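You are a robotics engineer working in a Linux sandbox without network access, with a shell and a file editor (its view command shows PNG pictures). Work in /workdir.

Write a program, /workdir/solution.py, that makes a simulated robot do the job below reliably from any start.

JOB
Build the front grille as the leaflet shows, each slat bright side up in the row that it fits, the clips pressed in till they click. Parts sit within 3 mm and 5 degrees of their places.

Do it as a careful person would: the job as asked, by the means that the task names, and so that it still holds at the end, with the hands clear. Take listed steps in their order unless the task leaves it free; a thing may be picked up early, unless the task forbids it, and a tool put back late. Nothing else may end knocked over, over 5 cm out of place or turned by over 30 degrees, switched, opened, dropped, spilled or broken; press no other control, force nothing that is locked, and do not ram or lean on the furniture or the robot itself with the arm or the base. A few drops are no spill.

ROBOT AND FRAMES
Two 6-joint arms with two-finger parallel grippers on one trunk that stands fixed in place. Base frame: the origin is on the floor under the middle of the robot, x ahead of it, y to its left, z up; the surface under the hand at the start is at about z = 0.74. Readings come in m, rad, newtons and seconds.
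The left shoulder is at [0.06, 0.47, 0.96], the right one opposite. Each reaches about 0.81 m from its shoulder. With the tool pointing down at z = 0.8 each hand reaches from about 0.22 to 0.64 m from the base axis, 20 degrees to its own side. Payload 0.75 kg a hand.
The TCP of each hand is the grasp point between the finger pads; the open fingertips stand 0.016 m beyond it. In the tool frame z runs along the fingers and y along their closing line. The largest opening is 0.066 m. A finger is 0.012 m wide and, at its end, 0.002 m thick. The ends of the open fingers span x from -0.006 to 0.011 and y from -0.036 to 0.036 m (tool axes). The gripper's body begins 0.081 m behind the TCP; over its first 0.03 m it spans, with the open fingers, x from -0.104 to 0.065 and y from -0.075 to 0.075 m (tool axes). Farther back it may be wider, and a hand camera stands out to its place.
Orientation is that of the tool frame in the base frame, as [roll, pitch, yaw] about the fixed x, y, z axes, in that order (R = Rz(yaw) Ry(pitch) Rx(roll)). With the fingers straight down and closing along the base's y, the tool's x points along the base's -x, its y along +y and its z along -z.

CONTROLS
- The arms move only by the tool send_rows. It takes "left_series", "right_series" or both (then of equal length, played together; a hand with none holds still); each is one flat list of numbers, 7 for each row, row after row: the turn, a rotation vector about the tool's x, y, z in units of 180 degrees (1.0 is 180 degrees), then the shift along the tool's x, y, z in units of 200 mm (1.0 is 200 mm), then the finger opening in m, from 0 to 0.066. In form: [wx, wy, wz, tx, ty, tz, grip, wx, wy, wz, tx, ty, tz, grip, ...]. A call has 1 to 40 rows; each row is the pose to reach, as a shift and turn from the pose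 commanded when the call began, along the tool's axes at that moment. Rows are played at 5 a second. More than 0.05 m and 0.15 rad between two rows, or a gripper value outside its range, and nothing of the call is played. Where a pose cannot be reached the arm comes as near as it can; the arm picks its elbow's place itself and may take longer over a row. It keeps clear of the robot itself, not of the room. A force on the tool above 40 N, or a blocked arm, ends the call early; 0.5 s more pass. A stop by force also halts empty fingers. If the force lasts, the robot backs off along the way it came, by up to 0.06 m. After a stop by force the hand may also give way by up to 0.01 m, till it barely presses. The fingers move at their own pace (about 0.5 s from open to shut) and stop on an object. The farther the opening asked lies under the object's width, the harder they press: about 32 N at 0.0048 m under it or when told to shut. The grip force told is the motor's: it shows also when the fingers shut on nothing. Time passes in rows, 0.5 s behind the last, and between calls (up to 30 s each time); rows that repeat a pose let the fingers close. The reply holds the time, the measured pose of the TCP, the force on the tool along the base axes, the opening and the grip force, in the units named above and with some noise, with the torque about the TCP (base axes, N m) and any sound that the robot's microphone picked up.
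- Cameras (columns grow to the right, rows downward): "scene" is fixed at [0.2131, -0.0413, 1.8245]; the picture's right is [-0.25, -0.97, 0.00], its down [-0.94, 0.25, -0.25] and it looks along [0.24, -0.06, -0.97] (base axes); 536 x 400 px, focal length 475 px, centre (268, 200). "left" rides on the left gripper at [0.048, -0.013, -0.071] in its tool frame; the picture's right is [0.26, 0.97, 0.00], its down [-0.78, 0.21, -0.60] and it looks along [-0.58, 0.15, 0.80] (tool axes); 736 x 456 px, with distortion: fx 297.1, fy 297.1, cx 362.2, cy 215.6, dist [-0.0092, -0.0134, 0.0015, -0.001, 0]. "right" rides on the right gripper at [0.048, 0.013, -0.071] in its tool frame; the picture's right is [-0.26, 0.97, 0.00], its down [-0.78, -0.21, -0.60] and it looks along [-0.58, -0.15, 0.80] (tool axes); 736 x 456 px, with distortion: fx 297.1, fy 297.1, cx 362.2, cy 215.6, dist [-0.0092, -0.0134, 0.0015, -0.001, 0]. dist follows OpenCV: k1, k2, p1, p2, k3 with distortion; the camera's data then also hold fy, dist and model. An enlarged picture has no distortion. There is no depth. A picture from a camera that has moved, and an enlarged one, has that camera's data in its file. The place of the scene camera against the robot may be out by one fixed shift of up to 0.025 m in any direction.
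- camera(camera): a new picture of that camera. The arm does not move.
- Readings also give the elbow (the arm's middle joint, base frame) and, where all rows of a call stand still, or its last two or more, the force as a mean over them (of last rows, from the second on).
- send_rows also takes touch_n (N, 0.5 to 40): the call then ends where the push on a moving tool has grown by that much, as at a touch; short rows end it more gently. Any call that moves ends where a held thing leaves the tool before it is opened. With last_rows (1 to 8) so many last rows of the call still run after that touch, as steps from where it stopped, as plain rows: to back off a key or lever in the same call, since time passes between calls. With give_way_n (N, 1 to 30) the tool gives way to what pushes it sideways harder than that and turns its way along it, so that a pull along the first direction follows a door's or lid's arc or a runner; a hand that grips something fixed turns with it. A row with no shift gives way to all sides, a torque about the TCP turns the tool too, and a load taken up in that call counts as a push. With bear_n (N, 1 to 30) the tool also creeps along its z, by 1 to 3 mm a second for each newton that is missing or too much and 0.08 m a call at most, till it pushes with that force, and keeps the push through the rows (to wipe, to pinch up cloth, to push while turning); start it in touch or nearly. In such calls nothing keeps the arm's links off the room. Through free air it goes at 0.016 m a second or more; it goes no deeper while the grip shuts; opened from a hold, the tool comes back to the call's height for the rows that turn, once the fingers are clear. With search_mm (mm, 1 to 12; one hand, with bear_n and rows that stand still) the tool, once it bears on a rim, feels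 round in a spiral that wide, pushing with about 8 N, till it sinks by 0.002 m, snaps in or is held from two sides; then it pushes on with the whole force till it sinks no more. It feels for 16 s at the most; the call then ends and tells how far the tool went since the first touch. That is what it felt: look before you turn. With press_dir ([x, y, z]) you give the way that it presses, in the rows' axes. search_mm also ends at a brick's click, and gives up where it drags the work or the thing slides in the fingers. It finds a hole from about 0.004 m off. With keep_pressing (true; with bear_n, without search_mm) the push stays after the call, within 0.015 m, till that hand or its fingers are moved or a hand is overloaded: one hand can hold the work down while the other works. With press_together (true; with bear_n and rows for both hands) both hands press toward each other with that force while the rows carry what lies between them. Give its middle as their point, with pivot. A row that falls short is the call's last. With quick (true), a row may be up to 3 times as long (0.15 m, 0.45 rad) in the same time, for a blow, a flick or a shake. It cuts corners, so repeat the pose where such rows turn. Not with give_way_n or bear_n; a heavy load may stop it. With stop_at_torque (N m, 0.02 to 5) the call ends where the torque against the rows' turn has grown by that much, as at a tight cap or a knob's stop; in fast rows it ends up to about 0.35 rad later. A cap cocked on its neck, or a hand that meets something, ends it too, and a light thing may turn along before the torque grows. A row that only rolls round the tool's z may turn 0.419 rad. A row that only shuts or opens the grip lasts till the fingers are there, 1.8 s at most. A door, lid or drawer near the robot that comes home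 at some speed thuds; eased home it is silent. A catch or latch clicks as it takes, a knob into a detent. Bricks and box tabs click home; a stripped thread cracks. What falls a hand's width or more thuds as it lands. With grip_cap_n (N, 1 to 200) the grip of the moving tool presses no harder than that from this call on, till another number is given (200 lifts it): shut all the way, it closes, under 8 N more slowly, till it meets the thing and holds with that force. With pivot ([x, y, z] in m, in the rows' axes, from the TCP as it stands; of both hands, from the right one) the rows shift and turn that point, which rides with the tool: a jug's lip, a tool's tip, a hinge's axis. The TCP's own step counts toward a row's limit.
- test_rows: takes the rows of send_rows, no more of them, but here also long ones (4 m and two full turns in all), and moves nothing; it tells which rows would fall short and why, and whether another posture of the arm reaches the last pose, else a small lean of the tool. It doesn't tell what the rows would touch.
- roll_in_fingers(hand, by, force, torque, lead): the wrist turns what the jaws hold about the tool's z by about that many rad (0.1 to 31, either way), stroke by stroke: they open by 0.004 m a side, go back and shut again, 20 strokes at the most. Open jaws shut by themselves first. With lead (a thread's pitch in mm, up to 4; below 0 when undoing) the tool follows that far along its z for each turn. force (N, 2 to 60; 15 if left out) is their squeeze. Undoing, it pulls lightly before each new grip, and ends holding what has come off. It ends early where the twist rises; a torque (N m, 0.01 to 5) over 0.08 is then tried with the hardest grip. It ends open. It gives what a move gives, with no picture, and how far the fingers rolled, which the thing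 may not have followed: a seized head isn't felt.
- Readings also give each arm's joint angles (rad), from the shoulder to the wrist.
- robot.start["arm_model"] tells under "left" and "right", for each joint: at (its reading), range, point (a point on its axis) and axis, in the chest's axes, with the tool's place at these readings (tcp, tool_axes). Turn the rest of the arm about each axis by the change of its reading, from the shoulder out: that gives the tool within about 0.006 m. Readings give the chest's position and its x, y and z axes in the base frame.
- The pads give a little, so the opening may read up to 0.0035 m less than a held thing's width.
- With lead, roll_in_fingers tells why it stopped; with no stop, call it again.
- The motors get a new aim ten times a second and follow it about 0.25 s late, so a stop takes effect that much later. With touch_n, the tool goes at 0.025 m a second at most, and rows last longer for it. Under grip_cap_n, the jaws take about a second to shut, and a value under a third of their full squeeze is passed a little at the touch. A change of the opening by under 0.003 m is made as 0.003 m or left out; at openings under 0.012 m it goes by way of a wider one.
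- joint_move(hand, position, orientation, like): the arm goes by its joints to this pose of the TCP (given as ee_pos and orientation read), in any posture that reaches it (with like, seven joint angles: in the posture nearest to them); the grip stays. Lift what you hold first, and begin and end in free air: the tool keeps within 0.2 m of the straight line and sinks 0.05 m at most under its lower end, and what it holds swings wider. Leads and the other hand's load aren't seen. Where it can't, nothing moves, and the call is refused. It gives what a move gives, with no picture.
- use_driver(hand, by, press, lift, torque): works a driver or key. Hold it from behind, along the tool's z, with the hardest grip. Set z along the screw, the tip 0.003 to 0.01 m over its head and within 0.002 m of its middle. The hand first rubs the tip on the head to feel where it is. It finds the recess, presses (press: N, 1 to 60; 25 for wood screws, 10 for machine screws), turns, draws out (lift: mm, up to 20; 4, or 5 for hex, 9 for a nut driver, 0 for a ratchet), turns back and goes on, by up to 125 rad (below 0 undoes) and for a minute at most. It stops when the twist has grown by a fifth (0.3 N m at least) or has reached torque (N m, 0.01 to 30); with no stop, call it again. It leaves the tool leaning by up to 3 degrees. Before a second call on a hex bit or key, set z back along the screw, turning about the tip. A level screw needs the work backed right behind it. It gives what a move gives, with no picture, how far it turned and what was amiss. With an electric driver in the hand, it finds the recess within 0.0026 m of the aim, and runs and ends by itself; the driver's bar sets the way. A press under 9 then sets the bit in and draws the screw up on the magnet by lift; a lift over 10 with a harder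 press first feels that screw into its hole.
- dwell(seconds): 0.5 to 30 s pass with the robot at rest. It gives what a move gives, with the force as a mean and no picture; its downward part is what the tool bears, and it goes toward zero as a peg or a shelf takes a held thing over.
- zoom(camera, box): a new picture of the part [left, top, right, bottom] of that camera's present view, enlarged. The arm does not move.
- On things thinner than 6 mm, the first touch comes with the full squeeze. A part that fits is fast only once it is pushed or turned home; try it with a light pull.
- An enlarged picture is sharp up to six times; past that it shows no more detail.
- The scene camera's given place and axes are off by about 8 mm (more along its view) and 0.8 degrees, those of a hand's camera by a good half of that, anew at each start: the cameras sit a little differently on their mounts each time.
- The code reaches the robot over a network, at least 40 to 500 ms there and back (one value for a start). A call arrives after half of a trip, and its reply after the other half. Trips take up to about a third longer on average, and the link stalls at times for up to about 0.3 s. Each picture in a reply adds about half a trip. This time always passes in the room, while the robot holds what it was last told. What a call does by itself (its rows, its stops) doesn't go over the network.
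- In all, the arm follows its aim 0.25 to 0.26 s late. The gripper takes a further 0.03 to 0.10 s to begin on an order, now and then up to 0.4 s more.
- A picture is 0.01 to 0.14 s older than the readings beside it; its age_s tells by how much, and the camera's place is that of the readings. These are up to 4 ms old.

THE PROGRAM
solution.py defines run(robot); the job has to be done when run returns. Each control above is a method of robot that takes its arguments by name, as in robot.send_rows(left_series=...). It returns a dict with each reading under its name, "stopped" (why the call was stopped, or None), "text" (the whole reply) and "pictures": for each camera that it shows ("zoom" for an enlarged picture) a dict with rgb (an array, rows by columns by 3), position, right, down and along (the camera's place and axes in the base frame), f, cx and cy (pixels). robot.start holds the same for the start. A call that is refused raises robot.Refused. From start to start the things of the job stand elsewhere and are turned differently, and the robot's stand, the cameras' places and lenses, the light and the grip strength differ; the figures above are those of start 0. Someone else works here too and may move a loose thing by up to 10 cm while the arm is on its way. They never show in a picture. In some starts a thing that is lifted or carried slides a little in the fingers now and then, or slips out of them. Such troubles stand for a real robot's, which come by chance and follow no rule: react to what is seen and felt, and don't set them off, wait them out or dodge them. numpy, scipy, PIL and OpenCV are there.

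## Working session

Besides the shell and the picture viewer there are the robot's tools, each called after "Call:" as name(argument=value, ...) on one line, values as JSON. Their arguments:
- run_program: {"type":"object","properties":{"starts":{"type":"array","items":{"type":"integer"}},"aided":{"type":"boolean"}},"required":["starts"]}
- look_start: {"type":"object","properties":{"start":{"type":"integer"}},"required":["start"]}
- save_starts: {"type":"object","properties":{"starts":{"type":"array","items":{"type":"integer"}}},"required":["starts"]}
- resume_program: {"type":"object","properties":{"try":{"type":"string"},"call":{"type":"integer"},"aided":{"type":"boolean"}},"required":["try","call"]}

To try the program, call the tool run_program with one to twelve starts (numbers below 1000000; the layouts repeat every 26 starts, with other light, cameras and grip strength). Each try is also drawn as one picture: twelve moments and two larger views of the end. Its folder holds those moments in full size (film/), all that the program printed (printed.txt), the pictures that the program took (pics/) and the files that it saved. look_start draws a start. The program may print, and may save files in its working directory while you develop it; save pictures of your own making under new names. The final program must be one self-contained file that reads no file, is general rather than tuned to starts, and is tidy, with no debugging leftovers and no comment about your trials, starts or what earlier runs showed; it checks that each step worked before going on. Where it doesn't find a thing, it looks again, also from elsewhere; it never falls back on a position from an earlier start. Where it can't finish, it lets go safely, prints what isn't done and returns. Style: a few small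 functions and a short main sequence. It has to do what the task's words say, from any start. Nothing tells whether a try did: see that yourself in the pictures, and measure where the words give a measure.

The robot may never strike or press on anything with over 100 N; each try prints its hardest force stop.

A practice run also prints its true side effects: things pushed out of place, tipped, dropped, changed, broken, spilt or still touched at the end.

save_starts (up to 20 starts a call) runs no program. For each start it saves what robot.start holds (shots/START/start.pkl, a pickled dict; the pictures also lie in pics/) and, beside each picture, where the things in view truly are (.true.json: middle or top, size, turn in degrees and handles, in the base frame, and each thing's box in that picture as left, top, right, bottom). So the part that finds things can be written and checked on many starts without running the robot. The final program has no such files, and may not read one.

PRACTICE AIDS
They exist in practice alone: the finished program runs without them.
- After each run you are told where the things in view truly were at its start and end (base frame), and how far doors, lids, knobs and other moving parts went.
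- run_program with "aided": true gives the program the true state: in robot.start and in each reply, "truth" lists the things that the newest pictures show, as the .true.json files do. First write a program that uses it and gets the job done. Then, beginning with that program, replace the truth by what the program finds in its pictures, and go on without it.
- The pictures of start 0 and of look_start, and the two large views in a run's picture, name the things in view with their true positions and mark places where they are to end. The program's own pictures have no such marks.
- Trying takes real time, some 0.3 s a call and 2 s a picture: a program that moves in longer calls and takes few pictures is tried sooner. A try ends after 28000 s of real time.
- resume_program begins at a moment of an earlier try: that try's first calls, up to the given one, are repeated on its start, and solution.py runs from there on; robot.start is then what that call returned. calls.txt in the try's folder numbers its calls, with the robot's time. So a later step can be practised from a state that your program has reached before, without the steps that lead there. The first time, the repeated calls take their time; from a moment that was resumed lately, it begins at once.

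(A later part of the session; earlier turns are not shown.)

```bash
cd /workdir && cat src/e_parts.py src/f_bench.py
```

```text
# ---------------------------------------------------------------- finding things

SLAT_LENGTHS = [0.330, 0.318, 0.306, 0.294, 0.282]
SURROUND_OUTER = np.array([[186, 95], [-186, 95], [-145, -95], [145, -95]]) / 1000
SURROUND_INNER = np.array([[155, 75], [-155, 75], [-123, -75], [123, -75]]) / 1000
SURROUND_HEIGHT = 0.015
RAILS = [np.r_[SURROUND_OUTER[[k - 1, k]], SURROUND_INNER[[k, k - 1]]] for k in range(4)]
SURROUND_SOLIDS = [prism(rail, 0, SURROUND_HEIGHT) for rail in RAILS]
HOLES = [[0.1517, 0.085], [-0.1517, 0.085], [0.1143, -0.085], [-0.1143, -0.085]]
CLIP_SOLIDS = [prism(circle(0.0087), 0, 0.0098), prism(circle(0.0031, 8), -0.026, 0)]
POSTS = 0.055 * np.outer([-1.5, -0.5, 0.5, 1.5], X)
STAND_SOLIDS = [prism(rectangle(0.103, 0.024), 0, 0.003)] + [prism(rectangle(0.0083, 0.0083), 0, 0.034) + p for p in POSTS]
REST_BARS = [rectangle(0.007, 0.095) + [x, 0] for x in (-0.085, 0.085)]
LEAFLET_SOLID = np.array([[x, y, z] for x, z in ((0, 0), (0.193, 0), (0.085, 0.275)) for y in (-0.21, 0.21)])


def spot(view, image, height, cell, polygons, yaws, area=AREA):
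    """The score and the pose on the table of the best match for a shape at this height."""
    score, T = next(best_matches(view, image, area, TABLE + height, cell, polygons, yaws, 0.012))
    return score, raised(T, -height)


def off_frame(view):
    return view.warmth + view.light / 2


def spot_frame(view, spread):
    """The frame's pose and the share of its outline that is borne out, for the best of the likely blots."""
    blots = best_matches(view, narrow(view, greyness(view), 0.3), AREA, TABLE + FRAME_HEIGHT / 2, 0.004,
                         [FRAME_OUTLINE], range(0, 360, 3), 0.012)
    guesses = [raised(T, -FRAME_HEIGHT / 2) @ turned(Z, spin) for _, T in itertools.islice(blots, 3) for spin in (0, 180)]
    return max((fit_outline(T, [view], frame_edges, off_frame, spread, (14, 6, 3, 3)) for T in guesses), key=lambda fit: fit[1])


def fit_stand(views, T, reach):
    return fit_outline(T, views, lambda view, T: silhouette(view, T, STAND_SOLIDS), lambda view: -view.warmth,
                       [0.003, 0.003, 0, 0, 0, 0.03], (reach, 3, 2), 0.002)[0]


def spot_stand(view):
    image = np.clip(4 * yellowness(view) - 1.6, 0, 1)
    score, T = spot(view, image, 0.005, 0.002, [STAND_SOLIDS[0][:4, :2]], range(0, 180, 3))
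    return score, fit_stand([view], T, 5)


def spot_rest(view):
    image = np.clip(np.nan_to_num(view.warmth) / usual(view, view.warmth) - 1, 0, 0.3) / 0.3
    return spot(view, image * (yellowness(view) < 0.55), 0.012, 0.002, REST_BARS, range(0, 180, 3))


def spot_leaflet(view, frame):
    """The leaflet's front edge beyond the frame, with table before it and paper behind it."""
    pale = np.clip(1.6 - 2 * yellowness(view) / usual(view, yellowness(view)), 0, 1)
    image, options = pale - narrow(view, pale, 0.05), []
    for yaw in range(-40, 41, 2):
        spots = apply(pose([0.72, 0, TABLE]) @ turned(Z, yaw), grid([-0.3, -0.7], [0.3, 0.7], 0, 0.004))
        strips = cv2.blur(np.nan_to_num(view.sample(image, view.project(spots))), (5, 105))
        rise = np.roll(strips, -3, axis=1) - np.roll(strips, 3, axis=1)
        score = (rise - spots[..., 0] + 0.7) * (abs(spots[..., :2] - [0.74, frame[1, 3]]) < [0.12, 0.25]).all(axis=2)
        options.append((score.max(), pose(spots.reshape(-1, 3)[score.argmax()]) @ turned(Z, yaw)))
    return max(options, key=lambda option: option[0])


def spot_surround(view):
    return spot(view, narrow(view, greyness(view), 0.07), SURROUND_HEIGHT, 0.004, RAILS, range(0, 360, 3))


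def spot_slats(view, area=AREA):
    """Rough poses and lengths of the grey bars in a view."""
    image, steps, found = narrow(view, greyness(view), 0.05), np.arange(-0.25, 0.25, 0.001), []
    for score, T in best_matches(view, image, area, TABLE + 0.024, 0.002, [rectangle(0.13, 0.004)],
                                 np.arange(0, 180, 1.5), min(0.02, 0.012 / view.T[2, 2] ** 2)):
        if score < 0.3:
            return found
        lines = apply(T, np.outer(steps, X) + 0.003 * np.outer([-1, 0, 1], Y)[:, None])
        bare = steps[~(view.sample(image, view.project(lines)).max(axis=0) > 0.5)]
        start, end = bare[bare < 0].max(initial=-1), bare[bare >= 0].min(initial=1)
        if 0.2 < end - start < 0.4:
            found.append((T @ pose((start + end) / 2 * X), end - start))


def spot_clips(view):
    """Rough places of small black things: those that stand free, then those next to what is blanked out."""
    for blank in (1, 0):
        image = narrow(view, np.nan_to_num(blackness(view), nan=blank), 0.04) * np.isfinite(view.light)
        matches = best_matches(view, image, AREA, TABLE + 0.02, 0.002, [circle(0.007)], [0], 0.014)
        yield from ((T[:3, 3], not blank) for score, T in itertools.islice(matches, 6) if score > 0.45 and T[0, 3] > 0.24)


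def spot_fallen_clip(view, frame):
    """The score and place of the best clip-coloured blot on the grille, long stripes aside."""
    spots = grid([-0.163, -0.093], [0.163, 0.093], 0.028, 0.001)
    spots[..., 0] *= 1 + 1.5 * spots[..., 1]
    top = np.nan_to_num(view.sample(duskiness(view), view.project(apply(frame, spots))))
    top -= np.maximum(*(cv2.morphologyEx(top, cv2.MORPH_OPEN, np.ones(line)) for line in ((1, 45), (45, 1))))
    scores = cv2.blur(top, (13, 13))
    return scores.max(), apply(frame, spots.reshape(-1, 3)[scores.argmax()])


def end_choices(views, T, width):
    """For each height, where the top of a bar along T's x axis may end, and how well that stands out in the views."""
    def mean(x, y, long, wide):
        blurred = cv2.blur(colour, (round(long / cell) | 1, round(wide / cell) | 1))
        return np.roll(blurred, (-round(y / cell), -round(x / cell)), (0, 1))

    cell = 0.0004
    for height in np.arange(-0.018, 0.0201, 0.001):
        spots, scores = apply(T, grid([0.1, -0.018], [0.2, 0.018], height, cell)), []
        for view in views:
            colour = view.sample(view.colour, view.project(spots))
            hidden, colour = np.isnan(colour[..., 0]), np.nan_to_num(colour)
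            inside = mean(-0.007, 0, 0.01, width - 0.001)
            left, right = (norm(inside - mean(-0.007, side * (width / 2 + 0.0012), 0.01, 0.002), axis=2) for side in (1, -1))
            edge = norm(mean(-0.0008, 0, 0.0012, width - 0.002) - mean(0.0008, 0, 0.0012, width - 0.002), axis=2)
            scores.append(np.where(cv2.dilate(np.uint8(hidden), np.ones((5, 9))), -9, (left * right * edge ** 2) ** (1 / 8)))
        total, spots = np.mean(scores, axis=0)[26:-26, 32:-8], spots[26:-26, 32:-8]
        yield total.max(), spots.reshape(-1, 3)[total.argmax()]


def bar_ends(views, T, width):
    """The scores and places of both ends of the bar's top; in doubt, the bar lies level."""
    pairs = itertools.product(*(end_choices(views, T @ turned(Z, way), width) for way in (180, 0)))
    (a, start), (b, end) = max(pairs, key=lambda pair: pair[0][0] + pair[1][0] - 12 * abs(pair[0][1] - pair[1][1])[2])
    return np.array([a, b]), start, end


def measure_slat(views, T):
    """The pose and the nominal length of the slat whose top is near T; None if the views show none."""
    def shine(across):
        line = apply(T, np.outer(np.linspace(-0.1, 0.1, 20), X) + across * Y)
        return np.nanmedian([view.sample(view.light, view.project(line)[None]) / usual(view, view.light) for view in views])

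    for view in views:
        view.colour = np.dstack([0.4 * view.light, view.warmth])
    (scores, start, end), wide = bar_ends(views, T, 0.01), bar_ends(views, T, 0.016)
    T, roll, depth = axes_along((start + end) / 2, end - start), 0, 0.007
    LOG('shine', round(shine(0), 2), np.round([*scores, *wide[0]], 1))
    if shine(0) < 0.4:
        roll, depth = 180, 0.008
        if wide[0].sum() > scores.sum() - 0.5:
            scores, start, end = wide
            T, depth = axes_along((start + end) / 2, end - start), 0.005
            roll = 90 * np.sign(shine(-0.006) - shine(0.006))
    misses = np.abs(np.array(SLAT_LENGTHS) - 0.003 - norm(end - start))
    LOG('slat', mm(norm(end - start)), roll, mm(T[2, 3] - TABLE), mm(T[2, 0]))
    if misses.min() < 0.005 and scores.min() > 3.3:
        return T @ pose(-depth * Z) @ turned(X, roll), SLAT_LENGTHS[misses.argmin()]


def surround_edges(*_):
    outer, inner = (np.insert(corners, 2, SURROUND_HEIGHT, axis=1) for corners in (SURROUND_OUTER[::-1], SURROUND_INNER))
    return np.r_[outer, inner], np.r_[np.roll(outer, -1, axis=0), np.roll(inner, -1, axis=0)]


def clip_edges(view, T):
    return silhouette(view, T, [CLIP_SOLIDS[0], CLIP_SOLIDS[1] * [1, 1, 0.8] - 0.005 * Z])


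def redness(view):
    return view.rgb[..., 0]


def measure_clips(views, near):
    """The poses of the clips around a point, the nearest first."""
    def black(points, radius):
        shades, seen = [], 0
        for view in views:
            size, pixels = 1 + int(2 * radius * view.f / norm(view.T[:3, 3] - near)), view.project(points)
            shades.append(view.sample(cv2.blur(np.nan_to_num(blackness(view), nan=0.8), (size, size)), pixels))
            seen += np.isfinite(view.sample(view.light, pixels))
        shades = np.nan_to_num(shades)
        return (shades.min(axis=0) + shades.mean(axis=0)) / 2 * (seen >= 2)

    def fit(guess, outline, tilt):
        return fit_outline(guess @ pose(-0.005 * Z), views, outline, redness, [0.003] * 3 + [tilt, tilt, 0], (8, 4, 3, 3), 0.0015)

    spots = np.vstack([grid(near[:2] - 0.045, near[:2] + 0.045, TABLE + z, 0.0015) for z in np.arange(0.006, 0.044, 0.002)])
    scores, clips = black(spots, 0.007), []
    while scores.max() > 0.6:
        head = spots.reshape(-1, 3)[scores.argmax()]
        if head[2] > TABLE + 0.028:
            T, share = fit(pose(head), lambda view, T: silhouette(view, T, CLIP_SOLIDS[:1]), 0)
            if abs(T[2, 3] - TABLE - 0.0335) < 0.003:
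                T[2, 3] = TABLE + 0.0365
        else:
            lying = [pose(head) @ turned(Z, yaw) @ turned(Y, 80) for yaw in range(0, 360, 5)]
            shanks = np.array([apply(T, np.outer(np.linspace(-0.029, -0.009, 9), Z)) for T in lying])
            T, share = max(fit(lying[black(shanks, 0.002).mean(axis=1).argmax()], clip_edges, 0.15),
                           fit(pose(head) @ DOWN, clip_edges, 0.03), key=lambda option: option[1])
        LOG('clip', round(scores.max(), 2), round(share, 2), mm(T[:3, 3] - [0, 0, TABLE]), T[:3, 2].round(2))
        if share > 0.28 and share + scores.max() > 1.22:
            clips.append(axes_along(T[:3, 3], -T[:3, 2]) @ turned(Y, -90) if abs(T[2, 2]) < 0.9 else T)
        scores[norm(spots[..., :2] - head[:2], axis=-1) < 0.016] = 0
    return sorted(clips, key=lambda T: norm(T[:2, 3] - near[:2]))


def measure_fallen_clip(views, near):
    """The pose, at any tilt, of a clip on the grille near a point; None if the views show none."""
    def cover(T):
        total = 0
        for view, image in zip(views, images):
            mask = np.zeros(image.shape, np.uint8)
            for solid in CLIP_SOLIDS:
                cv2.fillConvexPoly(mask, cv2.convexHull(np.int32(16 * view.project(apply(T, solid)))), 1, shift=4)
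            total += image[mask > 0].sum() * (norm(view.T[:3, 3] - near) / view.f) ** 2
        return total / len(views) / 0.0003 - 30 * max(0, TABLE + 0.005 - apply(T, -0.026 * Z)[2])

    def at(step):
        return rough @ pose(0.003 * step[:3], [*0.2 * step[3:], 0])

    images = [np.nan_to_num(duskiness(view)) for view in views]
    images = [image - cv2.blur(image, (61, 61)) - 0.2 for image in images]
    spots = np.vstack([grid(near[:2] - 0.025, near[:2] + 0.025, TABLE + z, 0.0015) for z in np.arange(0.01, 0.052, 0.0015)])
    shades = [view.sample(cv2.blur(image, (25, 25)), view.project(spots)) for view, image in zip(views, images)]
    head = pose(spots.reshape(-1, 3)[np.nan_to_num(shades).sum(axis=0).argmax()])
    rough = max((head @ turned(Z, yaw) @ turned(Y, tilt) @ pose(-0.005 * Z)
                 for tilt in range(10, 180, 15) for yaw in range(0, 360, 10)), key=cover)
    T = at(minimize(lambda step: -cover(at(step)), np.zeros(5), method="Nelder-Mead",
                    options={"initial_simplex": np.eye(6, 5), "xatol": 0.03, "fatol": 0.002}).x)
    LOG('fallen', round(cover(T), 2), mm(T[:3, 3] - [0, 0, TABLE]), T[:3, 2].round(2))
    if cover(T) < 0.2:
        return None
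    if T[2, 2] > 0 and apply(T, 0.005 * Z)[2] < TABLE + 0.0235:  # between the slats, where only its top is lit
        T[2, 2:] = 0.22, TABLE + FLOOR + 0.0083
    return axes_along(T[:3, 3], -T[:3, 2]) @ turned(Y, -90)


def measure_held(view, tool, held):
    """Where a clip lies in the fingers, from a side view; None if the view does not show it."""
    def match(image, polygons, cell, yaws):
        return next(best_matches(view, image, np.array([[-0.06] * 2, [0.06] * 2]), 0, cell, polygons, yaws, 0.002))

    low, high = np.percentile(redness(view), (3, 70))
    dark, side = np.clip(1 - 2 * (redness(view) - low) / (high - low), -0.5, 0.5), turned(X, 90)
    view.T = inv(tool @ side) @ view.T
    clear, fingers = match(dark, [FINGER_SIDE], 0.0002, np.arange(-3, 3.1, 0.5))
    view.T = inv(fingers) @ view.T
    dark[np.isnan(view.without(inv(side), finger_solids(0.01), 2).light)] = 0
    head = side @ pose(apply(inv(side) @ held, 0.005 * Z) * [1, 1, 0])
    shapes = [apply(inv(head) @ held, solid)[:, :2] for solid in CLIP_SOLIDS]
    shapes = [shape[ConvexHull(shape).vertices] for shape in shapes]
    rough = np.degrees(yaw_of(match(dark, shapes, 0.0006, range(0, 360, 4))[1]))
    score, seen = match(dark, shapes, 0.0002, rough + np.arange(-4, 4.1, 0.5))
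    LOG('held', round(clear, 2), round(score, 2), mm(step_to(inv(side) @ head, seen)[:2]), round(np.degrees(yaw_of(seen))), mm(fingers[:2, 3]))
    if clear > 0.55 and score > 0.35 and norm(apply(side, seen[:3, 3]) - TIP) < 0.03:
        return side @ seen @ inv(head) @ held
# ---------------------------------------------------------------- moving about

LIFT = 0.07
TABLE_TOP = Body([box([-1, -2, 0], [2, 2, TABLE])])
PLATFORM = Body([box([-1, -2, 0], [0.19, 2, 0.9])])
SLAT_GAZES = [pose(-0.055 * X), pose(0.055 * X)]
WIDE_GAZES = [pose(0.04 * Y) @ turned(X, -8), pose(-0.04 * Y) @ turned(X, 8)]
GAP_GAZES = [turned(Y, tilt) for tilt in (-25, 0, 25)]
HAND_BOXES = np.array([[[-20, -76, -98], [20, 76, -70]], [[-40, -30, -200], [32, 30, -88]],
                       [[18, -26, -92], [65, 26, -68]], [[-118, -27, -137], [-38, 27, -92]]]) / 1000


@lru_cache(maxsize=None)
def hand_body(width):
    return Body(finger_solids(width) + [box(*corners) for corners in HAND_BOXES])


def carried(arm, T):
    """The hand at T and what it holds, each with its pose."""
    return [(hand_body(round(arm.width, 3)), T)] + ([(arm.load.body, T @ inv(arm.grasp.pose))] if arm.load else [])


def gaps(bodies, things):
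    return np.array([min(gap(*body, *thing) for body in bodies) for thing in things])


class Bench:
    """Both arms, the cameras, and the things on the table, each a body with its pose."""

    def __init__(self, robot):
        self.robot, self.things = robot, {}
        self.arms = [Arm(robot, side) for side in ("left", "right")]
        self.scene_pose = camera_pose(robot.start["pictures"]["scene"])
        self.frame, self.grille = None, [prism(FRAME_OUTLINE, 0, FRAME_HEIGHT)]
        self.scene = self.earlier = self.stray = self.stand_home = None
        self.holes, self.earlier_clicks = list(HOLES), 0

    def other(self, arm):
        return self.arms[arm is self.arms[0]]

    def clicks(self):
        return sum(arm.clicks for arm in self.arms)

    def obstacles(self):
        return [*self.things.values(), (PLATFORM, np.eye(4))]

    def walls(self):
        """What a hand in transit has to keep clear of: everything low counts as a raised table."""
        leaflet = [self.things["leaflet"]] if "leaflet" in self.things else []
        return [(TABLE_TOP, pose(0.04 * Z)), (PLATFORM, np.eye(4))] + leaflet

    def travel(self, arm, q):
        """Takes the arm to q, by a higher and nearer way where the straight one is not free."""
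        if q is None:
            raise Trouble(f"a pose is out of the {arm.side} arm's reach")
        if arm.lost:
            with contextlib.suppress(self.robot.Refused):
                arm.jump(arm.goal)
        things, ends = self.walls() + carried(self.other(arm), self.other(arm).tool()), [arm.tool(arm.goal), arm.tool(q)]
        needed = np.min([gaps(carried(arm, T), things) for T in ends], axis=0).clip(max=0.025) - 0.002
        best = -0.012, None
        for rise, back in ((0, 0), (0.04, 0.01), (0.08, 0.04), (0.14, 0.02), (0.06, 0.1), (0.14, 0.1), (0.2, 0.15)):
            vias = [arm.solve(pose(rise * Z + back * unit((arm.shoulder - T[:3, 3]) * [1, 1, 0])) @ T) for T in ends]
            stops = [arm.goal] + [via for via in vias if via is not None and rise] + [q]
            path = [row for a, b in zip(stops, stops[1:]) for row in arm.swing(a, b)]
            spare = min((gaps(carried(arm, arm.tool(row)), things) - needed).min() for row in path)
            best = max(best, (spare, path), key=lambda option: option[0])
            if spare >= 0:
                break
        if best[1] is None:
            raise Trouble(f"there is no free way for the {arm.side} arm")
        if not arm.follow(best[1]):
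            raise Trouble(f"the {arm.side} arm was stopped: {arm.reply['stopped']}")

    def park(self, *arms):
        for arm in arms:
            if norm(arm.goal - arm.parked) > 0.01:
                self.travel(arm, arm.parked)

    def eye_posture(self, arm, eye, gaze):
        """The posture in which the camera is at eye, whose z axis lies this far off the fingers' way."""
        return arm.solve(eye @ DOWN @ turned(Y, gaze) @ pose(-arm.mount[:3, 3]))

    def is_free(self, arm, q):
        return gaps([(hand_body(OPEN), arm.tool(q))], self.walls()).min() > 0.012

    def look_from(self, arm, q):
        self.park(self.other(arm))
        arm.grip = OPEN
        self.travel(arm, q)
        arm.rest()
        return arm.unfingered(arm.look())

    def look_across(self, T, distance, shifts):
        """Views from above with T's x axis across the picture, one for each shift; the hand leans if it must."""
        point = T[:3, 3]
        arms = sorted(self.arms, key=lambda arm: norm(arm.shoulder - point))
        for lean, arm in itertools.product(np.arange(0, 0.8, 0.07), arms):
            above = pose(point, lean * unit(np.cross(point - arm.shoulder, Z))) @ pose(turn=yaw_of(T) * Z)
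            paths = [[self.eye_posture(arm, above @ shift @ turned(Z, spin) @ pose(distance * Z), 15) for shift in shifts]
                     for spin in (90, -90)]
            paths = [path for path in paths if all(q is not None and self.is_free(arm, q) for q in path)]
            if paths:
                return [self.look_from(arm, q) for q in min(paths, key=lambda path: abs(path[0][5] - arm.goal[5]))]
        LOG('cannot look at', point)
        return []

    def look_around(self, point, count=3):
        """Close views of a point, from directions that differ as much as the arms allow."""
        def cost(option):
            arm, q, way, strain = option
            likeness = sum(max(0, 0.55 - norm(way - other)) for _, _, other, _ in chosen)
            effort = (arm is not chosen[-1][0]) + 0.15 * norm(q - chosen[-1][1]) if chosen else 0
            return strain + 12 * likeness + effort

        options, chosen, grille = [], [], Body(self.grille)
        for arm, tilt, way, spin, gaze in itertools.product(self.arms, (17, 30, 42), range(0, 360, 30), range(0, 360, 45), (15, 33)):
            eye = pose(point) @ turned(Z, way) @ turned(Y, tilt) @ turned(Z, spin) @ pose(0.17 * Z)
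            q = self.eye_posture(arm, eye, gaze)
            if q is not None:
                hidden = max(0, 0.006 - grille.distance(apply(inv(self.frame), np.linspace(point, eye[:3, 3], 30))))
                options.append((arm, q, eye[:3, 2], tilt / 20 + gaze / 40 + 5 * max(0, 0.9 - q[2]) + 400 * hidden))
        for _ in range(count):
            chosen += itertools.islice((option for option in sorted(options, key=cost) if self.is_free(*option[:2])), 1)
        LOG('around', *['%s %s %.1f %.2f;' % (a.side[0], w.round(2), s, q[2]) for a, q, w, s in chosen])
        return [self.look_from(arm, q) for arm, q, _, _ in sorted(chosen, key=lambda option: option[0].side)]

    def side_views(self, arm):
        """Enlarged views by the scene camera of the fingers from the side, against the bare table."""
        scene, options = self.scene, []
        points = grid([0.36, -0.6], [0.53, 0.61], TABLE + 0.19, 0.08).reshape(-1, 3)
        around = scene.project(points[:, None] + grid([-0.05] * 2, [0.05] * 2, 0, 0.005).reshape(-1, 3))
        clutter = np.nan_to_num(scene.sample(blackness(scene), around), nan=1).mean(axis=1)
        for (point, share), spin, side in itertools.product(zip(points, clutter), range(0, 360, 20), (90, -90)):
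            q = arm.solve(axes_along(point, scene.T[:3, 3] - point) @ turned(X, spin) @ turned(Z, side))
            if q is not None:
                options.append((10 * share ** 0.5 + 0.4 * norm(q - arm.goal) + 5 * max(0, q[4] - 1.5), q))
        self.park(self.other(arm))
        options.sort(key=lambda option: option[0])
        for _, q in options:
            if norm(q - arm.goal) > 0.6 and self.is_free(arm, q):
                self.travel(arm, q)
                arm.rest()
                size = np.array(scene.light.shape[::-1]) / 2
                middle = np.clip(scene.project(arm.tool()[:3, 3]) / 2, size / 11, size * 10 / 11)
                window = np.r_[middle - size / 12, middle + size / 12].round()
                yield View(self.robot.zoom(camera="scene", box=window.tolist())["pictures"]["zoom"], scene.T)

    def overview(self):
        """The scene camera's whole view, put together from four enlarged quarters."""
        self.park(*self.arms)
        height, width = (size // 2 for size in self.robot.start["pictures"]["scene"]["rgb"].shape[:2])
        quarters = [self.robot.zoom(camera="scene", box=[x, y, x + width, y + height])["pictures"]["zoom"]
                    for y in (0, height) for x in (0, width)]
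        a, b, c, d = (quarter["rgb"] for quarter in quarters)
        return View(dict(quarters[0], rgb=np.vstack([np.hstack([a, b]), np.hstack([c, d])])), self.scene_pose)

    def sightings(self):
        """The scene camera's view and then, for as long as more are asked for, the hands' views.

        The leaflet is blanked out, and so is the grille, but for what has changed on it since the step began.
        """
        def blanked(view, keep=False):
            view = view.without(self.frame, self.grille, 1, keep)
            return view.without(self.things["leaflet"][1], [LEAFLET_SOLID], 1) if "leaflet" in self.things else view

        self.scene = self.overview()
        self.earlier = self.earlier or self.scene
        if self.note_things(self.scene):
            self.measure_frame(self.look_across(self.frame, 0.27, SLAT_GAZES))
        yield blanked(self.scene, changes(self.scene, self.earlier))
        for y in sorted(np.arange(-0.6, 0.61, 0.12), key=abs):
            yield from map(blanked, self.look_across(pose([0.48, y, TABLE]), 0.33, [np.eye(4)]))

    def measure_frame(self, views):
        """Takes the frame's place from the views, and brings each of them into line with it."""
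        def fit(views):
            return fit_outline(self.frame, views, frame_edges, off_frame, [0.004, 0.004, 0, 0, 0, 0.02], (9, 4, 3, 3))

        frame, share = fit(views)
        LOG('frame', round(share, 2), mm(step_to(self.frame, frame)[[0, 1, 5]]))
        if share > 0.5:
            self.frame = frame
            for view in views:
                view.T = frame @ inv(fit([view])[0]) @ view.T

    def measure_stand(self, views):
        if "stand" in self.things:
            body, T = self.things["stand"]
            self.things["stand"] = body, fit_stand(views, T, 9)

    def note_things(self, view):
        """Notes where the larger things stand that a hand may meet; tells whether the frame has moved."""
        frame, share = spot_frame(view, [0.01, 0.01, 0, 0, 0, 0.05])
        moved = share > 0.5 and norm(step_to(self.frame, frame) * [1, 1, 0, 0, 0, 0.15]) > 0.005
        if moved:
            LOG('frame moved', mm(step_to(self.frame, frame)))
            self.frame = frame
        found = {"stand": (spot_stand(view), STAND_SOLIDS), "leaflet": (spot_leaflet(view, self.frame), [LEAFLET_SOLID]),
                 "rest": (spot_rest(view), [prism(bar, 0, 0.012) for bar in REST_BARS])}
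        LOG('things', round(share, 2), mm(step_to(self.frame, frame)[[0, 1, 5]]), np.round([v[0][0] for v in found.values()], 2))
        self.things = {name: (Body(solids), T) for name, ((score, T), solids) in found.items() if score > 0.15}
        return moved

    def set_up(self):
        """Ties the scene camera and both arms to the frame; tells whether that worked."""
        for _ in range(3):
            self.arms = [Arm(self.robot, arm.side) for arm in self.arms]
            for arm in self.arms:
                arm.jump(arm.parked)
            scene = self.overview()
            seen, _ = spot_frame(scene, [0.01, 0.01, 0.03, 0.01, 0.01, 0.05])
            self.frame = frame = pose([*seen[:2, 3], TABLE], yaw_of(seen) * Z)
            self.scene_pose = scene.T = frame @ inv(seen) @ scene.T
            self.note_things(scene)
            views = []
            for arm in self.arms:
                views.append(watch_honeycomb(self, arm, frame))
                self.park(arm)
            if not self.note_things(self.overview()) and all(len(v) >= 7 and calibrate(arm, v, frame) for arm, v in zip(self.arms, views)):
                for arm in self.arms:
                    find_fingers(self, arm)
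                SAVE(self)
                return True
        return False
```

```bash
cd /workdir && cat src/g_plan.py src/h_hands.py
```

```text
# ---------------------------------------------------------------- planning grasps

TIP = np.array([0.0034, 0, 0.0157])
Grasp = collections.namedtuple("Grasp", "pose spot width cost")
Hold = collections.namedtuple("Hold", "arm grasp tool opening cost")


class Part:
    """A kind of part: its body, its grasps, and the turns after which it looks the same."""

    def __init__(self, solids, spins, entry=0.0, sway=(0, 0)):
        self.body, self.grasps = Body(solids), []
        self.twins = [turned(Z, spin) for spin in spins]
        self.entry, self.sway, self.is_clip = entry, sway, solids is CLIP_SOLIDS

    def add_grasps(self, spot, width, beyond, leans, cost):
        """Grasps that close along the spot's y axis, the fingertips reaching beyond it."""
        for lean in sorted({*leans, *np.negative(leans)}):
            self.grasps.append(Grasp(spot @ turned(Y, lean) @ DOWN @ pose(beyond * Z - TIP), spot[:3, 3], width, cost))


def slat_part(length):
    part = Part([box([-length / 2, -0.005, -0.008], [length / 2, 0.005, 0.008])], (0, 180), 0.016, (0.004, 0.002))
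    for x in (0, 0.035, -0.035, 0.07, -0.07):
        part.add_grasps(pose(x * X), 0.01, 0.005, (0, 12, 24, 33), 900 * x * x)
        for roll, width, beyond in ((90, 0.016, 0.0028), (-90, 0.016, 0.0028), (180, 0.01, 0.005)):
            part.add_grasps(pose(x * X) @ turned(X, roll), width, beyond, (0, 12, 24), 900 * x * x)
    return part


def surround_part():
    part = Part(SURROUND_SOLIDS, (0,), 0.007, (0.0025, 0.002))
    for x, y, spin in itertools.product((0, 0.035, -0.035), (0.085, -0.085), (0, 180)):
        part.add_grasps(pose([x, y, 0.0095]) @ turned(Z, spin), 0.02, 0.0025, (0, 12, 24, 33), 4000 * x * x)
    return part


@lru_cache(maxsize=None)
def clip_part():
    part = Part(CLIP_SOLIDS, range(0, 360, 15), 0.025, (0.0014, 0.0014))
    for lean in (0, 12, 24, 33):
        part.add_grasps(pose((0.004 * np.sin(np.radians(lean)) - 0.0005) * Z), 0.017, 0, [lean], 0)
    part.add_grasps(pose(0.005 * Z), 0.017, 0.004, (42, 53, 65, 77, 90, 103, 113, 122), 1)
    part.add_grasps(pose(0.005 * Z), 0.017, 0.0015, (53, 65, 77, 90, 103), 8)
    part.add_grasps(pose(-0.013 * Z), 0.0066, 0.0045, (77, 90, 103, 113, 122, 140, 160, 180), 0)
    part.add_grasps(pose(-0.019 * Z), 0.0066, 0.003, (45, 60, 68, 90, 103, 113, 122), 3)
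    part.add_grasps(pose(0.005 * Z) @ turned(X, 90), 0.0098, -0.002, [0], 3)
    part.add_grasps(pose(-0.009 * Z) @ turned(X, 90), 0.038, 0.0025, [0], 4)
    return part


def stand_part():
    part = Part(STAND_SOLIDS, (0,))
    for post, spin in itertools.product(POSTS, range(0, 360, 90)):
        part.add_grasps(pose(post + 0.029 * Z) @ turned(Z, spin), 0.0166, 0.004, (0, 12, 24, 33, 42), 0)
    return part


def shut_fingertips():
    """A clip whose grasps are touches on the top of its head."""
    part, top = Part(CLIP_SOLIDS, range(0, 360, 15)), pose(0.0098 * Z)
    part.add_grasps(top, 0, 0, (0, 12, 24, 33), 0)
    for roll in (15, -15, 30, -30):
        part.add_grasps(top @ turned(X, roll), 0, 0, (0, 24), 2)
    return part


def tightness(least_gap):
    return (max(0, 0.004 - least_gap) / 0.0015) ** 2


def crowding(part, T, hold, things):
    """The cost of how close the hand comes to the things, and its open fingers to the part at T."""
    hands = [(hand_body(width), hold.tool) for width in (hold.opening, hold.grasp.width)]
    return tightness(min(*gaps(hands, things + [(TABLE_TOP, pose(-0.002 * Z))]), gap(*hands[0], part.body, T) + 0.002))


def eased(part, T, hold, things):
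    """The hold, shifted a little away from what it comes close to."""
    options = [((norm(shift) / 0.002) ** 2, hold._replace(tool=pose(shift) @ hold.tool))
               for shift in grid([-0.002] * 2, [0.0025] * 2, 0, 0.001).reshape(-1, 3)]
    return min(options, key=lambda option: option[0] + crowding(part, T, option[1], things))[1]


def holds(arms, part, T, things, spares, skews=(0 * Z,), held=None):
    """The best way for each arm to have each grasp on a part that lies at T.

    A hand that comes down turned by one of the skews turns the part as it shuts; a wide one may jam.
    With held, that grasp alone counts, and the joints may come closer to their limits.
    """
    found, leeway = [], LEEWAY / 2 if held else 0
    for arm, grasp in itertools.product(arms, [held] if held else part.grasps):
        options, wide = [], grasp.width > 0.015
        for twin, skew in itertools.product(part.twins, skews):
            spot = apply(T @ twin, grasp.spot)
            tool = pose(spot, skew) @ pose(-spot) @ T @ twin @ grasp.pose
            ends = [arm.solve(raised(tool, height), leeway) if tool[2, 2] < -0.55 else None for height in (-0.005, LIFT)]
            if all(q is not None for q in ends):
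                strain = 8 * (1 + tool[2, 2]) + 0.1 * ends[0][5] ** 2
                strain += 30 * max(0, ends[0][1] - 1.14) + 5 * max(0, 0.9 - ends[1][2])
                awry = 10 * norm(skew) + 10 * (wide and skew.any())
                options.append((grasp.cost + strain + awry, tool, grasp.width + norm(skew) * (0.006 if wide else 0.014)))
        best = Hold(arm, grasp, None, None, 40)
        for cost, tool, width in sorted(options, key=lambda option: option[0]):
            for spare in spares:
                extra, opening = 400 * (spares[0] - spare), round(width + spare, 3)
                if cost + extra < best.cost:
                    hold = Hold(arm, grasp, tool, opening, cost + extra)
                    best = min(best, hold._replace(cost=hold.cost + crowding(part, T, hold, things)), key=lambda h: h.cost)
        if best.tool is not None:
            found.append(best)
    return found


def takes_of(arms, part, T, things):
    lying = part.is_clip and abs(T[2, 2]) < 0.9
    skews = [0.25 * (yaw * Z + tilt * T[:3, 1]) for yaw in range(-3, 4) for tilt in (-1, 0, 1)] if lying else [0 * Z]
    return holds(arms, part, T, things, [0.012, 0.007], skews)


def meeting(bench, part, giver, taker):
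    """Where one hand can pass the part to the other: the cost, and the poses of both hands."""
    a, options = giver.grasp.pose, []
    for twin in part.twins:
        b = twin @ taker.grasp.pose
        if -0.75 < a[:3, 2] @ b[:3, 2] < 0.6:
            options.append((2 * abs(a[:3, 1] @ b[:3, 1]), b))
    best = 20, None
    for cost, b in sorted(options, key=lambda option: option[0]):
        if cost >= best[0]:
            break
        cost += tightness(gap(hand_body(round(giver.grasp.width + 0.008, 3)), a,
                              hand_body(round(taker.grasp.width + 0.012, 3)), b) - 0.001)
        leftward = unit(b[:3, 2] - a[:3, 2]) * np.sign(giver.arm.shoulder[1])
        middle, up = pose((a[:3, 3] + b[:3, 3]) / 2), -unit(a[:3, 2] + b[:3, 2])
        middle[:3, :3] = np.c_[np.cross(leftward, up), leftward, up]
        for pitch, roll, x, y in itertools.product((-15, -45), (0, 20, -20), (0.42, 0.48), (0, 0.08, -0.08)):
            T = pose([x, y, TABLE + 0.18]) @ turned(Y, pitch) @ turned(X, roll) @ inv(middle)
            tools = [(arm, T @ tool @ pose(-back * Z)) for arm, tool in ((giver.arm, a), (taker.arm, b)) for back in (0, 0.06)]
            if cost < best[0] and all(arm.solve(tool) is not None for arm, tool in tools):
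                if gaps([(part.body, T)] + [(hand_body(0.03), tool) for _, tool in tools], bench.walls()).min() > 0.02:
                    best = cost, (T @ a, T @ b)
    return best


def plan(bench, part, takes, puts):
    """The cheapest chain of holds from a take, by way of hand-overs, to a put; empty if there is none."""
    def offer(cost, chain):
        put = ends.get((chain[-1].arm, id(chain[-1].grasp)))
        heapq.heappush(queue, (cost + min(put.cost if put else np.inf, 8 + least), next(order), cost, chain))

    ends = {(put.arm, id(put.grasp)): put for put in sorted(puts, key=lambda put: -put.cost)}
    least, queue, order, reached = min((put.cost for put in puts), default=np.inf), [], itertools.count(), set()
    for take in takes:
        offer(take.cost, [take])
    while queue and queue[0][0] < 120:
        total, _, cost, chain = heapq.heappop(queue)
        key = chain[-1].arm, id(chain[-1].grasp)
        if key in reached:
            continue
        if chain[-1].tool is None:
            extra, tools = meeting(bench, part, *chain[-2:])
            if tools:
                offer(cost + extra, chain[:-1] + [chain[-1]._replace(tool=tools)])
        elif key in ends and cost + ends[key].cost <= total:
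            LOG('plan', round(total, 1), *['%s %s %d c%.1f %s;' % (h.arm.side[0], mm(apply(h.grasp.pose, TIP)), np.degrees(np.arccos(-h.grasp.pose[2, 2])), h.cost, h.opening) for h in chain + [ends[key]]])
            return chain + [ends[key]]
        else:
            reached.add(key)
            for grasp in part.grasps:
                offer(cost + 8 + grasp.cost, chain + [Hold(bench.other(key[0]), grasp, None, None, 0)])
    return []
# ---------------------------------------------------------------- handling parts

def close_on(arm, part, tool, grasp, slack=0.004):
    """Shuts the fingers for a grasp meant for the pose tool; the pads centre the part, the rest stays."""
    for force in (5, 200) if part.is_clip else (200,):
        arm.set_grip(0, grip_cap_n=force)
        LOG('grip', force, mm(arm.width), arm.reply[arm.side + '_finger_force'], arm.reply['t'])
    held = inv(grasp.pose)
    shift = step_to(held, inv(arm.tool()) @ tool @ held)
    LOG('closed', arm.side, mm(arm.width), mm(grasp.width), mm(shift))
    if arm.width < SHUT or abs(arm.width - grasp.width) > slack:
        arm.set_grip(max(arm.width, grasp.width) + 0.008)
        return False
    arm.load, arm.grasp = part, grasp._replace(pose=inv(stepped(held, shift * [1, 0, 1, 0, 1, 0])))
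    return True


def let_go(arm):
    arm.load = None
    arm.set_grip(max(arm.width, arm.grasp.width) + 0.009)


def check_grip(arm):
    if arm.width < SHUT:
        arm.load = None
        raise Trouble("the part slipped out of the fingers")


def lifts_stand(bench, arm):
    """Whether the hand's camera sees the clip stand elsewhere than in its place on the table."""
    if "stand" not in bench.things:
        return False
    view = arm.look().without(bench.things["stand"][1], STAND_SOLIDS, 10)
    yellow = cv2.erode(np.uint8((yellowness(view) > 0.55) & (view.light > 30)), np.ones((3, 3)))
    LOG('stand', round(100 * yellow.mean(), 2))
    return yellow.mean() > 0.004


def approach(bench, arm, tool):
    """Brings the empty hand, open, to where its camera sees what the pose tool is meant for."""
    q = arm.solve(raised(tool, 0.04) @ pose(-0.05 * Z), LEEWAY / 2)
    return bench.look_from(arm, arm.solve(raised(tool, LIFT), LEEWAY) if q is None else q)


def grasp_part(part, take):
    """Comes down on the part and shuts the fingers; tells whether they hold it."""
    take.arm.set_grip(take.opening)
    miss = take.arm.close_in(lambda: take.tool, -0.028 * Z)
    return miss < 0.007 and close_on(take.arm, part, take.tool, take.grasp, 0.03 if part.is_clip else 0.004)


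def pick(bench, part, T, take):
    arm, tool = take.arm, take.tool
    if not shows(approach(bench, arm, tool), T, part.body.solids[:1] if part.is_clip else part.body.solids):
        raise Trouble("the part is no longer where it was seen")
    held = grasp_part(part, take)
    arm.slide(raised(tool, LIFT), 0.008)
    if not held:
        raise Trouble("the fingers did not get hold of the part")
    check_grip(arm)
    if part.is_clip and lifts_stand(bench, arm):
        arm.slide(tool, 0.005)
        let_go(arm)
        arm.slide(raised(tool, LIFT), 0.008)
        raise Trouble("the stand came up with the clip")
    return arm


def inspect_clip(bench, arm):
    """Makes known how the clip lies in the fingers."""
    if not -0.002 < arm.width - arm.grasp.width < 0:
        raise Trouble("the clip is askew in the fingers")
    for view in itertools.islice(bench.side_views(arm), 3):
        check_grip(arm)
        held = measure_held(view, arm.tool(), inv(arm.grasp.pose))
        if held is not None:
            arm.grasp = arm.grasp._replace(pose=inv(held))
            return
    raise Trouble("the clip is not to be seen in the fingers")


def hand_over(bench, giver, hold):
    def target():
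        giver.take(taker.reply)
        return giver.tool() @ inv(giving) @ taking

    part, taker, (giving, taking) = giver.load, hold.arm, hold.tool
    bench.park(taker)
    bench.travel(giver, giver.solve(giving))
    giver.rest()
    check_grip(giver)
    taker.set_grip(hold.grasp.width + 0.012)
    bench.travel(taker, taker.solve(target() @ pose(-0.06 * Z), LEEWAY))
    held = taker.close_in(target, 0.022 * taking[:3, 2]) < 0.004 and close_on(taker, part, target(), hold.grasp)
    leaver = giver if held else taker
    if held:
        let_go(giver)
    leaver.slide(leaver.tool(leaver.goal) @ pose(-0.05 * Z), 0.008)
    bench.park(leaver)
    if not held:
        raise Trouble("the other hand did not get hold of the part")
    return taker


def lower(arm, tool):
    """Lowers the held part, swaying it past the edges, till it is blocked; returns what is missing."""
    part = arm.load
    trace = []
    corners = itertools.cycle(rectangle(*part.sway) @ (tool @ inv(arm.grasp.pose))[:3, :2].T)
    missing = step_to(tool, arm.tool())[:3]
    for height in np.arange(part.entry + 0.001, -0.006, -0.002):
        lag = missing[2] - height
        sway = (missing[2] > part.entry / 4) * (lag > 0.0045 if part.is_clip else np.clip(lag / 0.006, 1, 1.5))
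        aim = pose(sway * next(corners) + height * Z) @ tool
        if arm.solve(aim, LEEWAY) is not None:
            arm.slide(aim, 0.003)
        check_grip(arm)
        missing = step_to(tool, arm.tool())[:3]
        trace.append('%.1f,%.1f,%.1f' % tuple(mm(missing @ OUT['frame'][:3, :3] - part.is_clip * height * Z)))
        if missing[2] - height > (0.012 if not part.is_clip else 0.009 if missing[2] > part.entry / 4 else 0.004):
            break
    LOG('low', mm(missing[2]), *trace)
    return missing


def insert(bench, arm, tool):
    """Lowers the held part into its place and lets go, unless it is a clip that misses its hole."""
    bench.travel(arm, arm.solve(raised(tool, LIFT), LEEWAY))
    check_grip(arm)
    arm.settle(raised(tool, arm.load.entry + 0.006), tool)
    missing = lower(arm, tool)
    if not arm.load.is_clip or missing[2] < 0.011 and norm(missing[:2]) < 0.006:
        arm.slide(raised(tool, max(0, missing[2] - 0.003)))
        let_go(arm)
    arm.slide(raised(tool, LIFT), 0.008)


def set_down(bench, arm):
    """Lays what the hand holds, as flat as it can, on the barest spot of the table that it reaches."""
    def lowered(tool):
        return raised(tool, TABLE + 0.001 - min(apply(T, body.points)[:, 2].min() for body, T in carried(arm, tool)))

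    def cost(tool):
        under = bench.scene.sample(taken, bench.scene.project(apply(tool @ held, arm.load.body.points))[None])
        return 20 * np.nan_to_num(under, nan=1).mean() + norm(tool[:2, 3] - [0.46, 0.6 * arm.shoulder[1]])

    things, held = bench.obstacles() + [(Body(bench.grille), bench.frame)], inv(arm.grasp.pose)
    taken = sum(cv2.dilate(greyness(bench.scene), np.ones((size, size))) > 0.5 for size in (9, 25)).astype(np.float32)
    spots = grid([0.36, -0.64], [0.62, 0.66], 0, 0.04).reshape(-1, 3)
    flat = min((lowered(DOWN @ turned(Y, lean)) for lean in range(-39, 40, 3)),
               key=lambda tool: apply(tool @ held, arm.load.body.middle)[2] + 0.01 * tool[2, 2])
    for tool in sorted((pose(spot) @ turned(Z, yaw) @ flat for spot in spots for yaw in range(0, 360, 15)), key=cost):
        above = arm.solve(raised(tool, LIFT))
        if above is not None and arm.solve(tool) is not None and gaps(carried(arm, tool), things).min() > 0.03:
            bench.travel(arm, above)
            arm.slide(tool, 0.008)
            let_go(arm)
            arm.slide(raised(tool, LIFT), 0.008)
            return
    raise Trouble("there is no spot to lay the part on")


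def press(bench, T):
    """Presses the head of the clip at T with shut fingertips till it clicks or bears the greatest force."""
    hold = min(holds(bench.arms, shut_fingertips(), T, [], [0]), key=lambda hold: hold.cost, default=None)
    if hold is None:
        raise Trouble("the clip is out of reach")
    arm, tool, clicks, steer = hold.arm, hold.tool, bench.clicks(), 0 * Z
    bench.park(bench.other(arm))
    bench.travel(arm, arm.solve(raised(tool, LIFT)))
    arm.set_grip(0)
    arm.settle(raised(tool, 0.022), tool)
    for depth in np.arange(0.002, 0.06, 0.004):
        aim = pose(steer - depth * Z) @ tool
        if arm.solve(aim, LEEWAY) is None:
            break
        arm.slide(aim, 0.004)
        drift, force = apply(arm.tool(), TIP) - apply(tool, TIP), arm.reply[arm.side + "_wrist_force"]
        if bench.clicks() > clicks or arm.lost or norm(force) > 37 or norm(drift) > 0.0085:
            break
        steer = steer - 1.5 * (drift - drift.clip(-0.001, 0.001)) * [1, 1, 0]
    LOG('press', mm(depth), mm(drift), force, mm(steer[:2]), tool[:3, 2].round(1), bench.clicks() - clicks)
    arm.slide(raised(tool, LIFT), 0.008)
```

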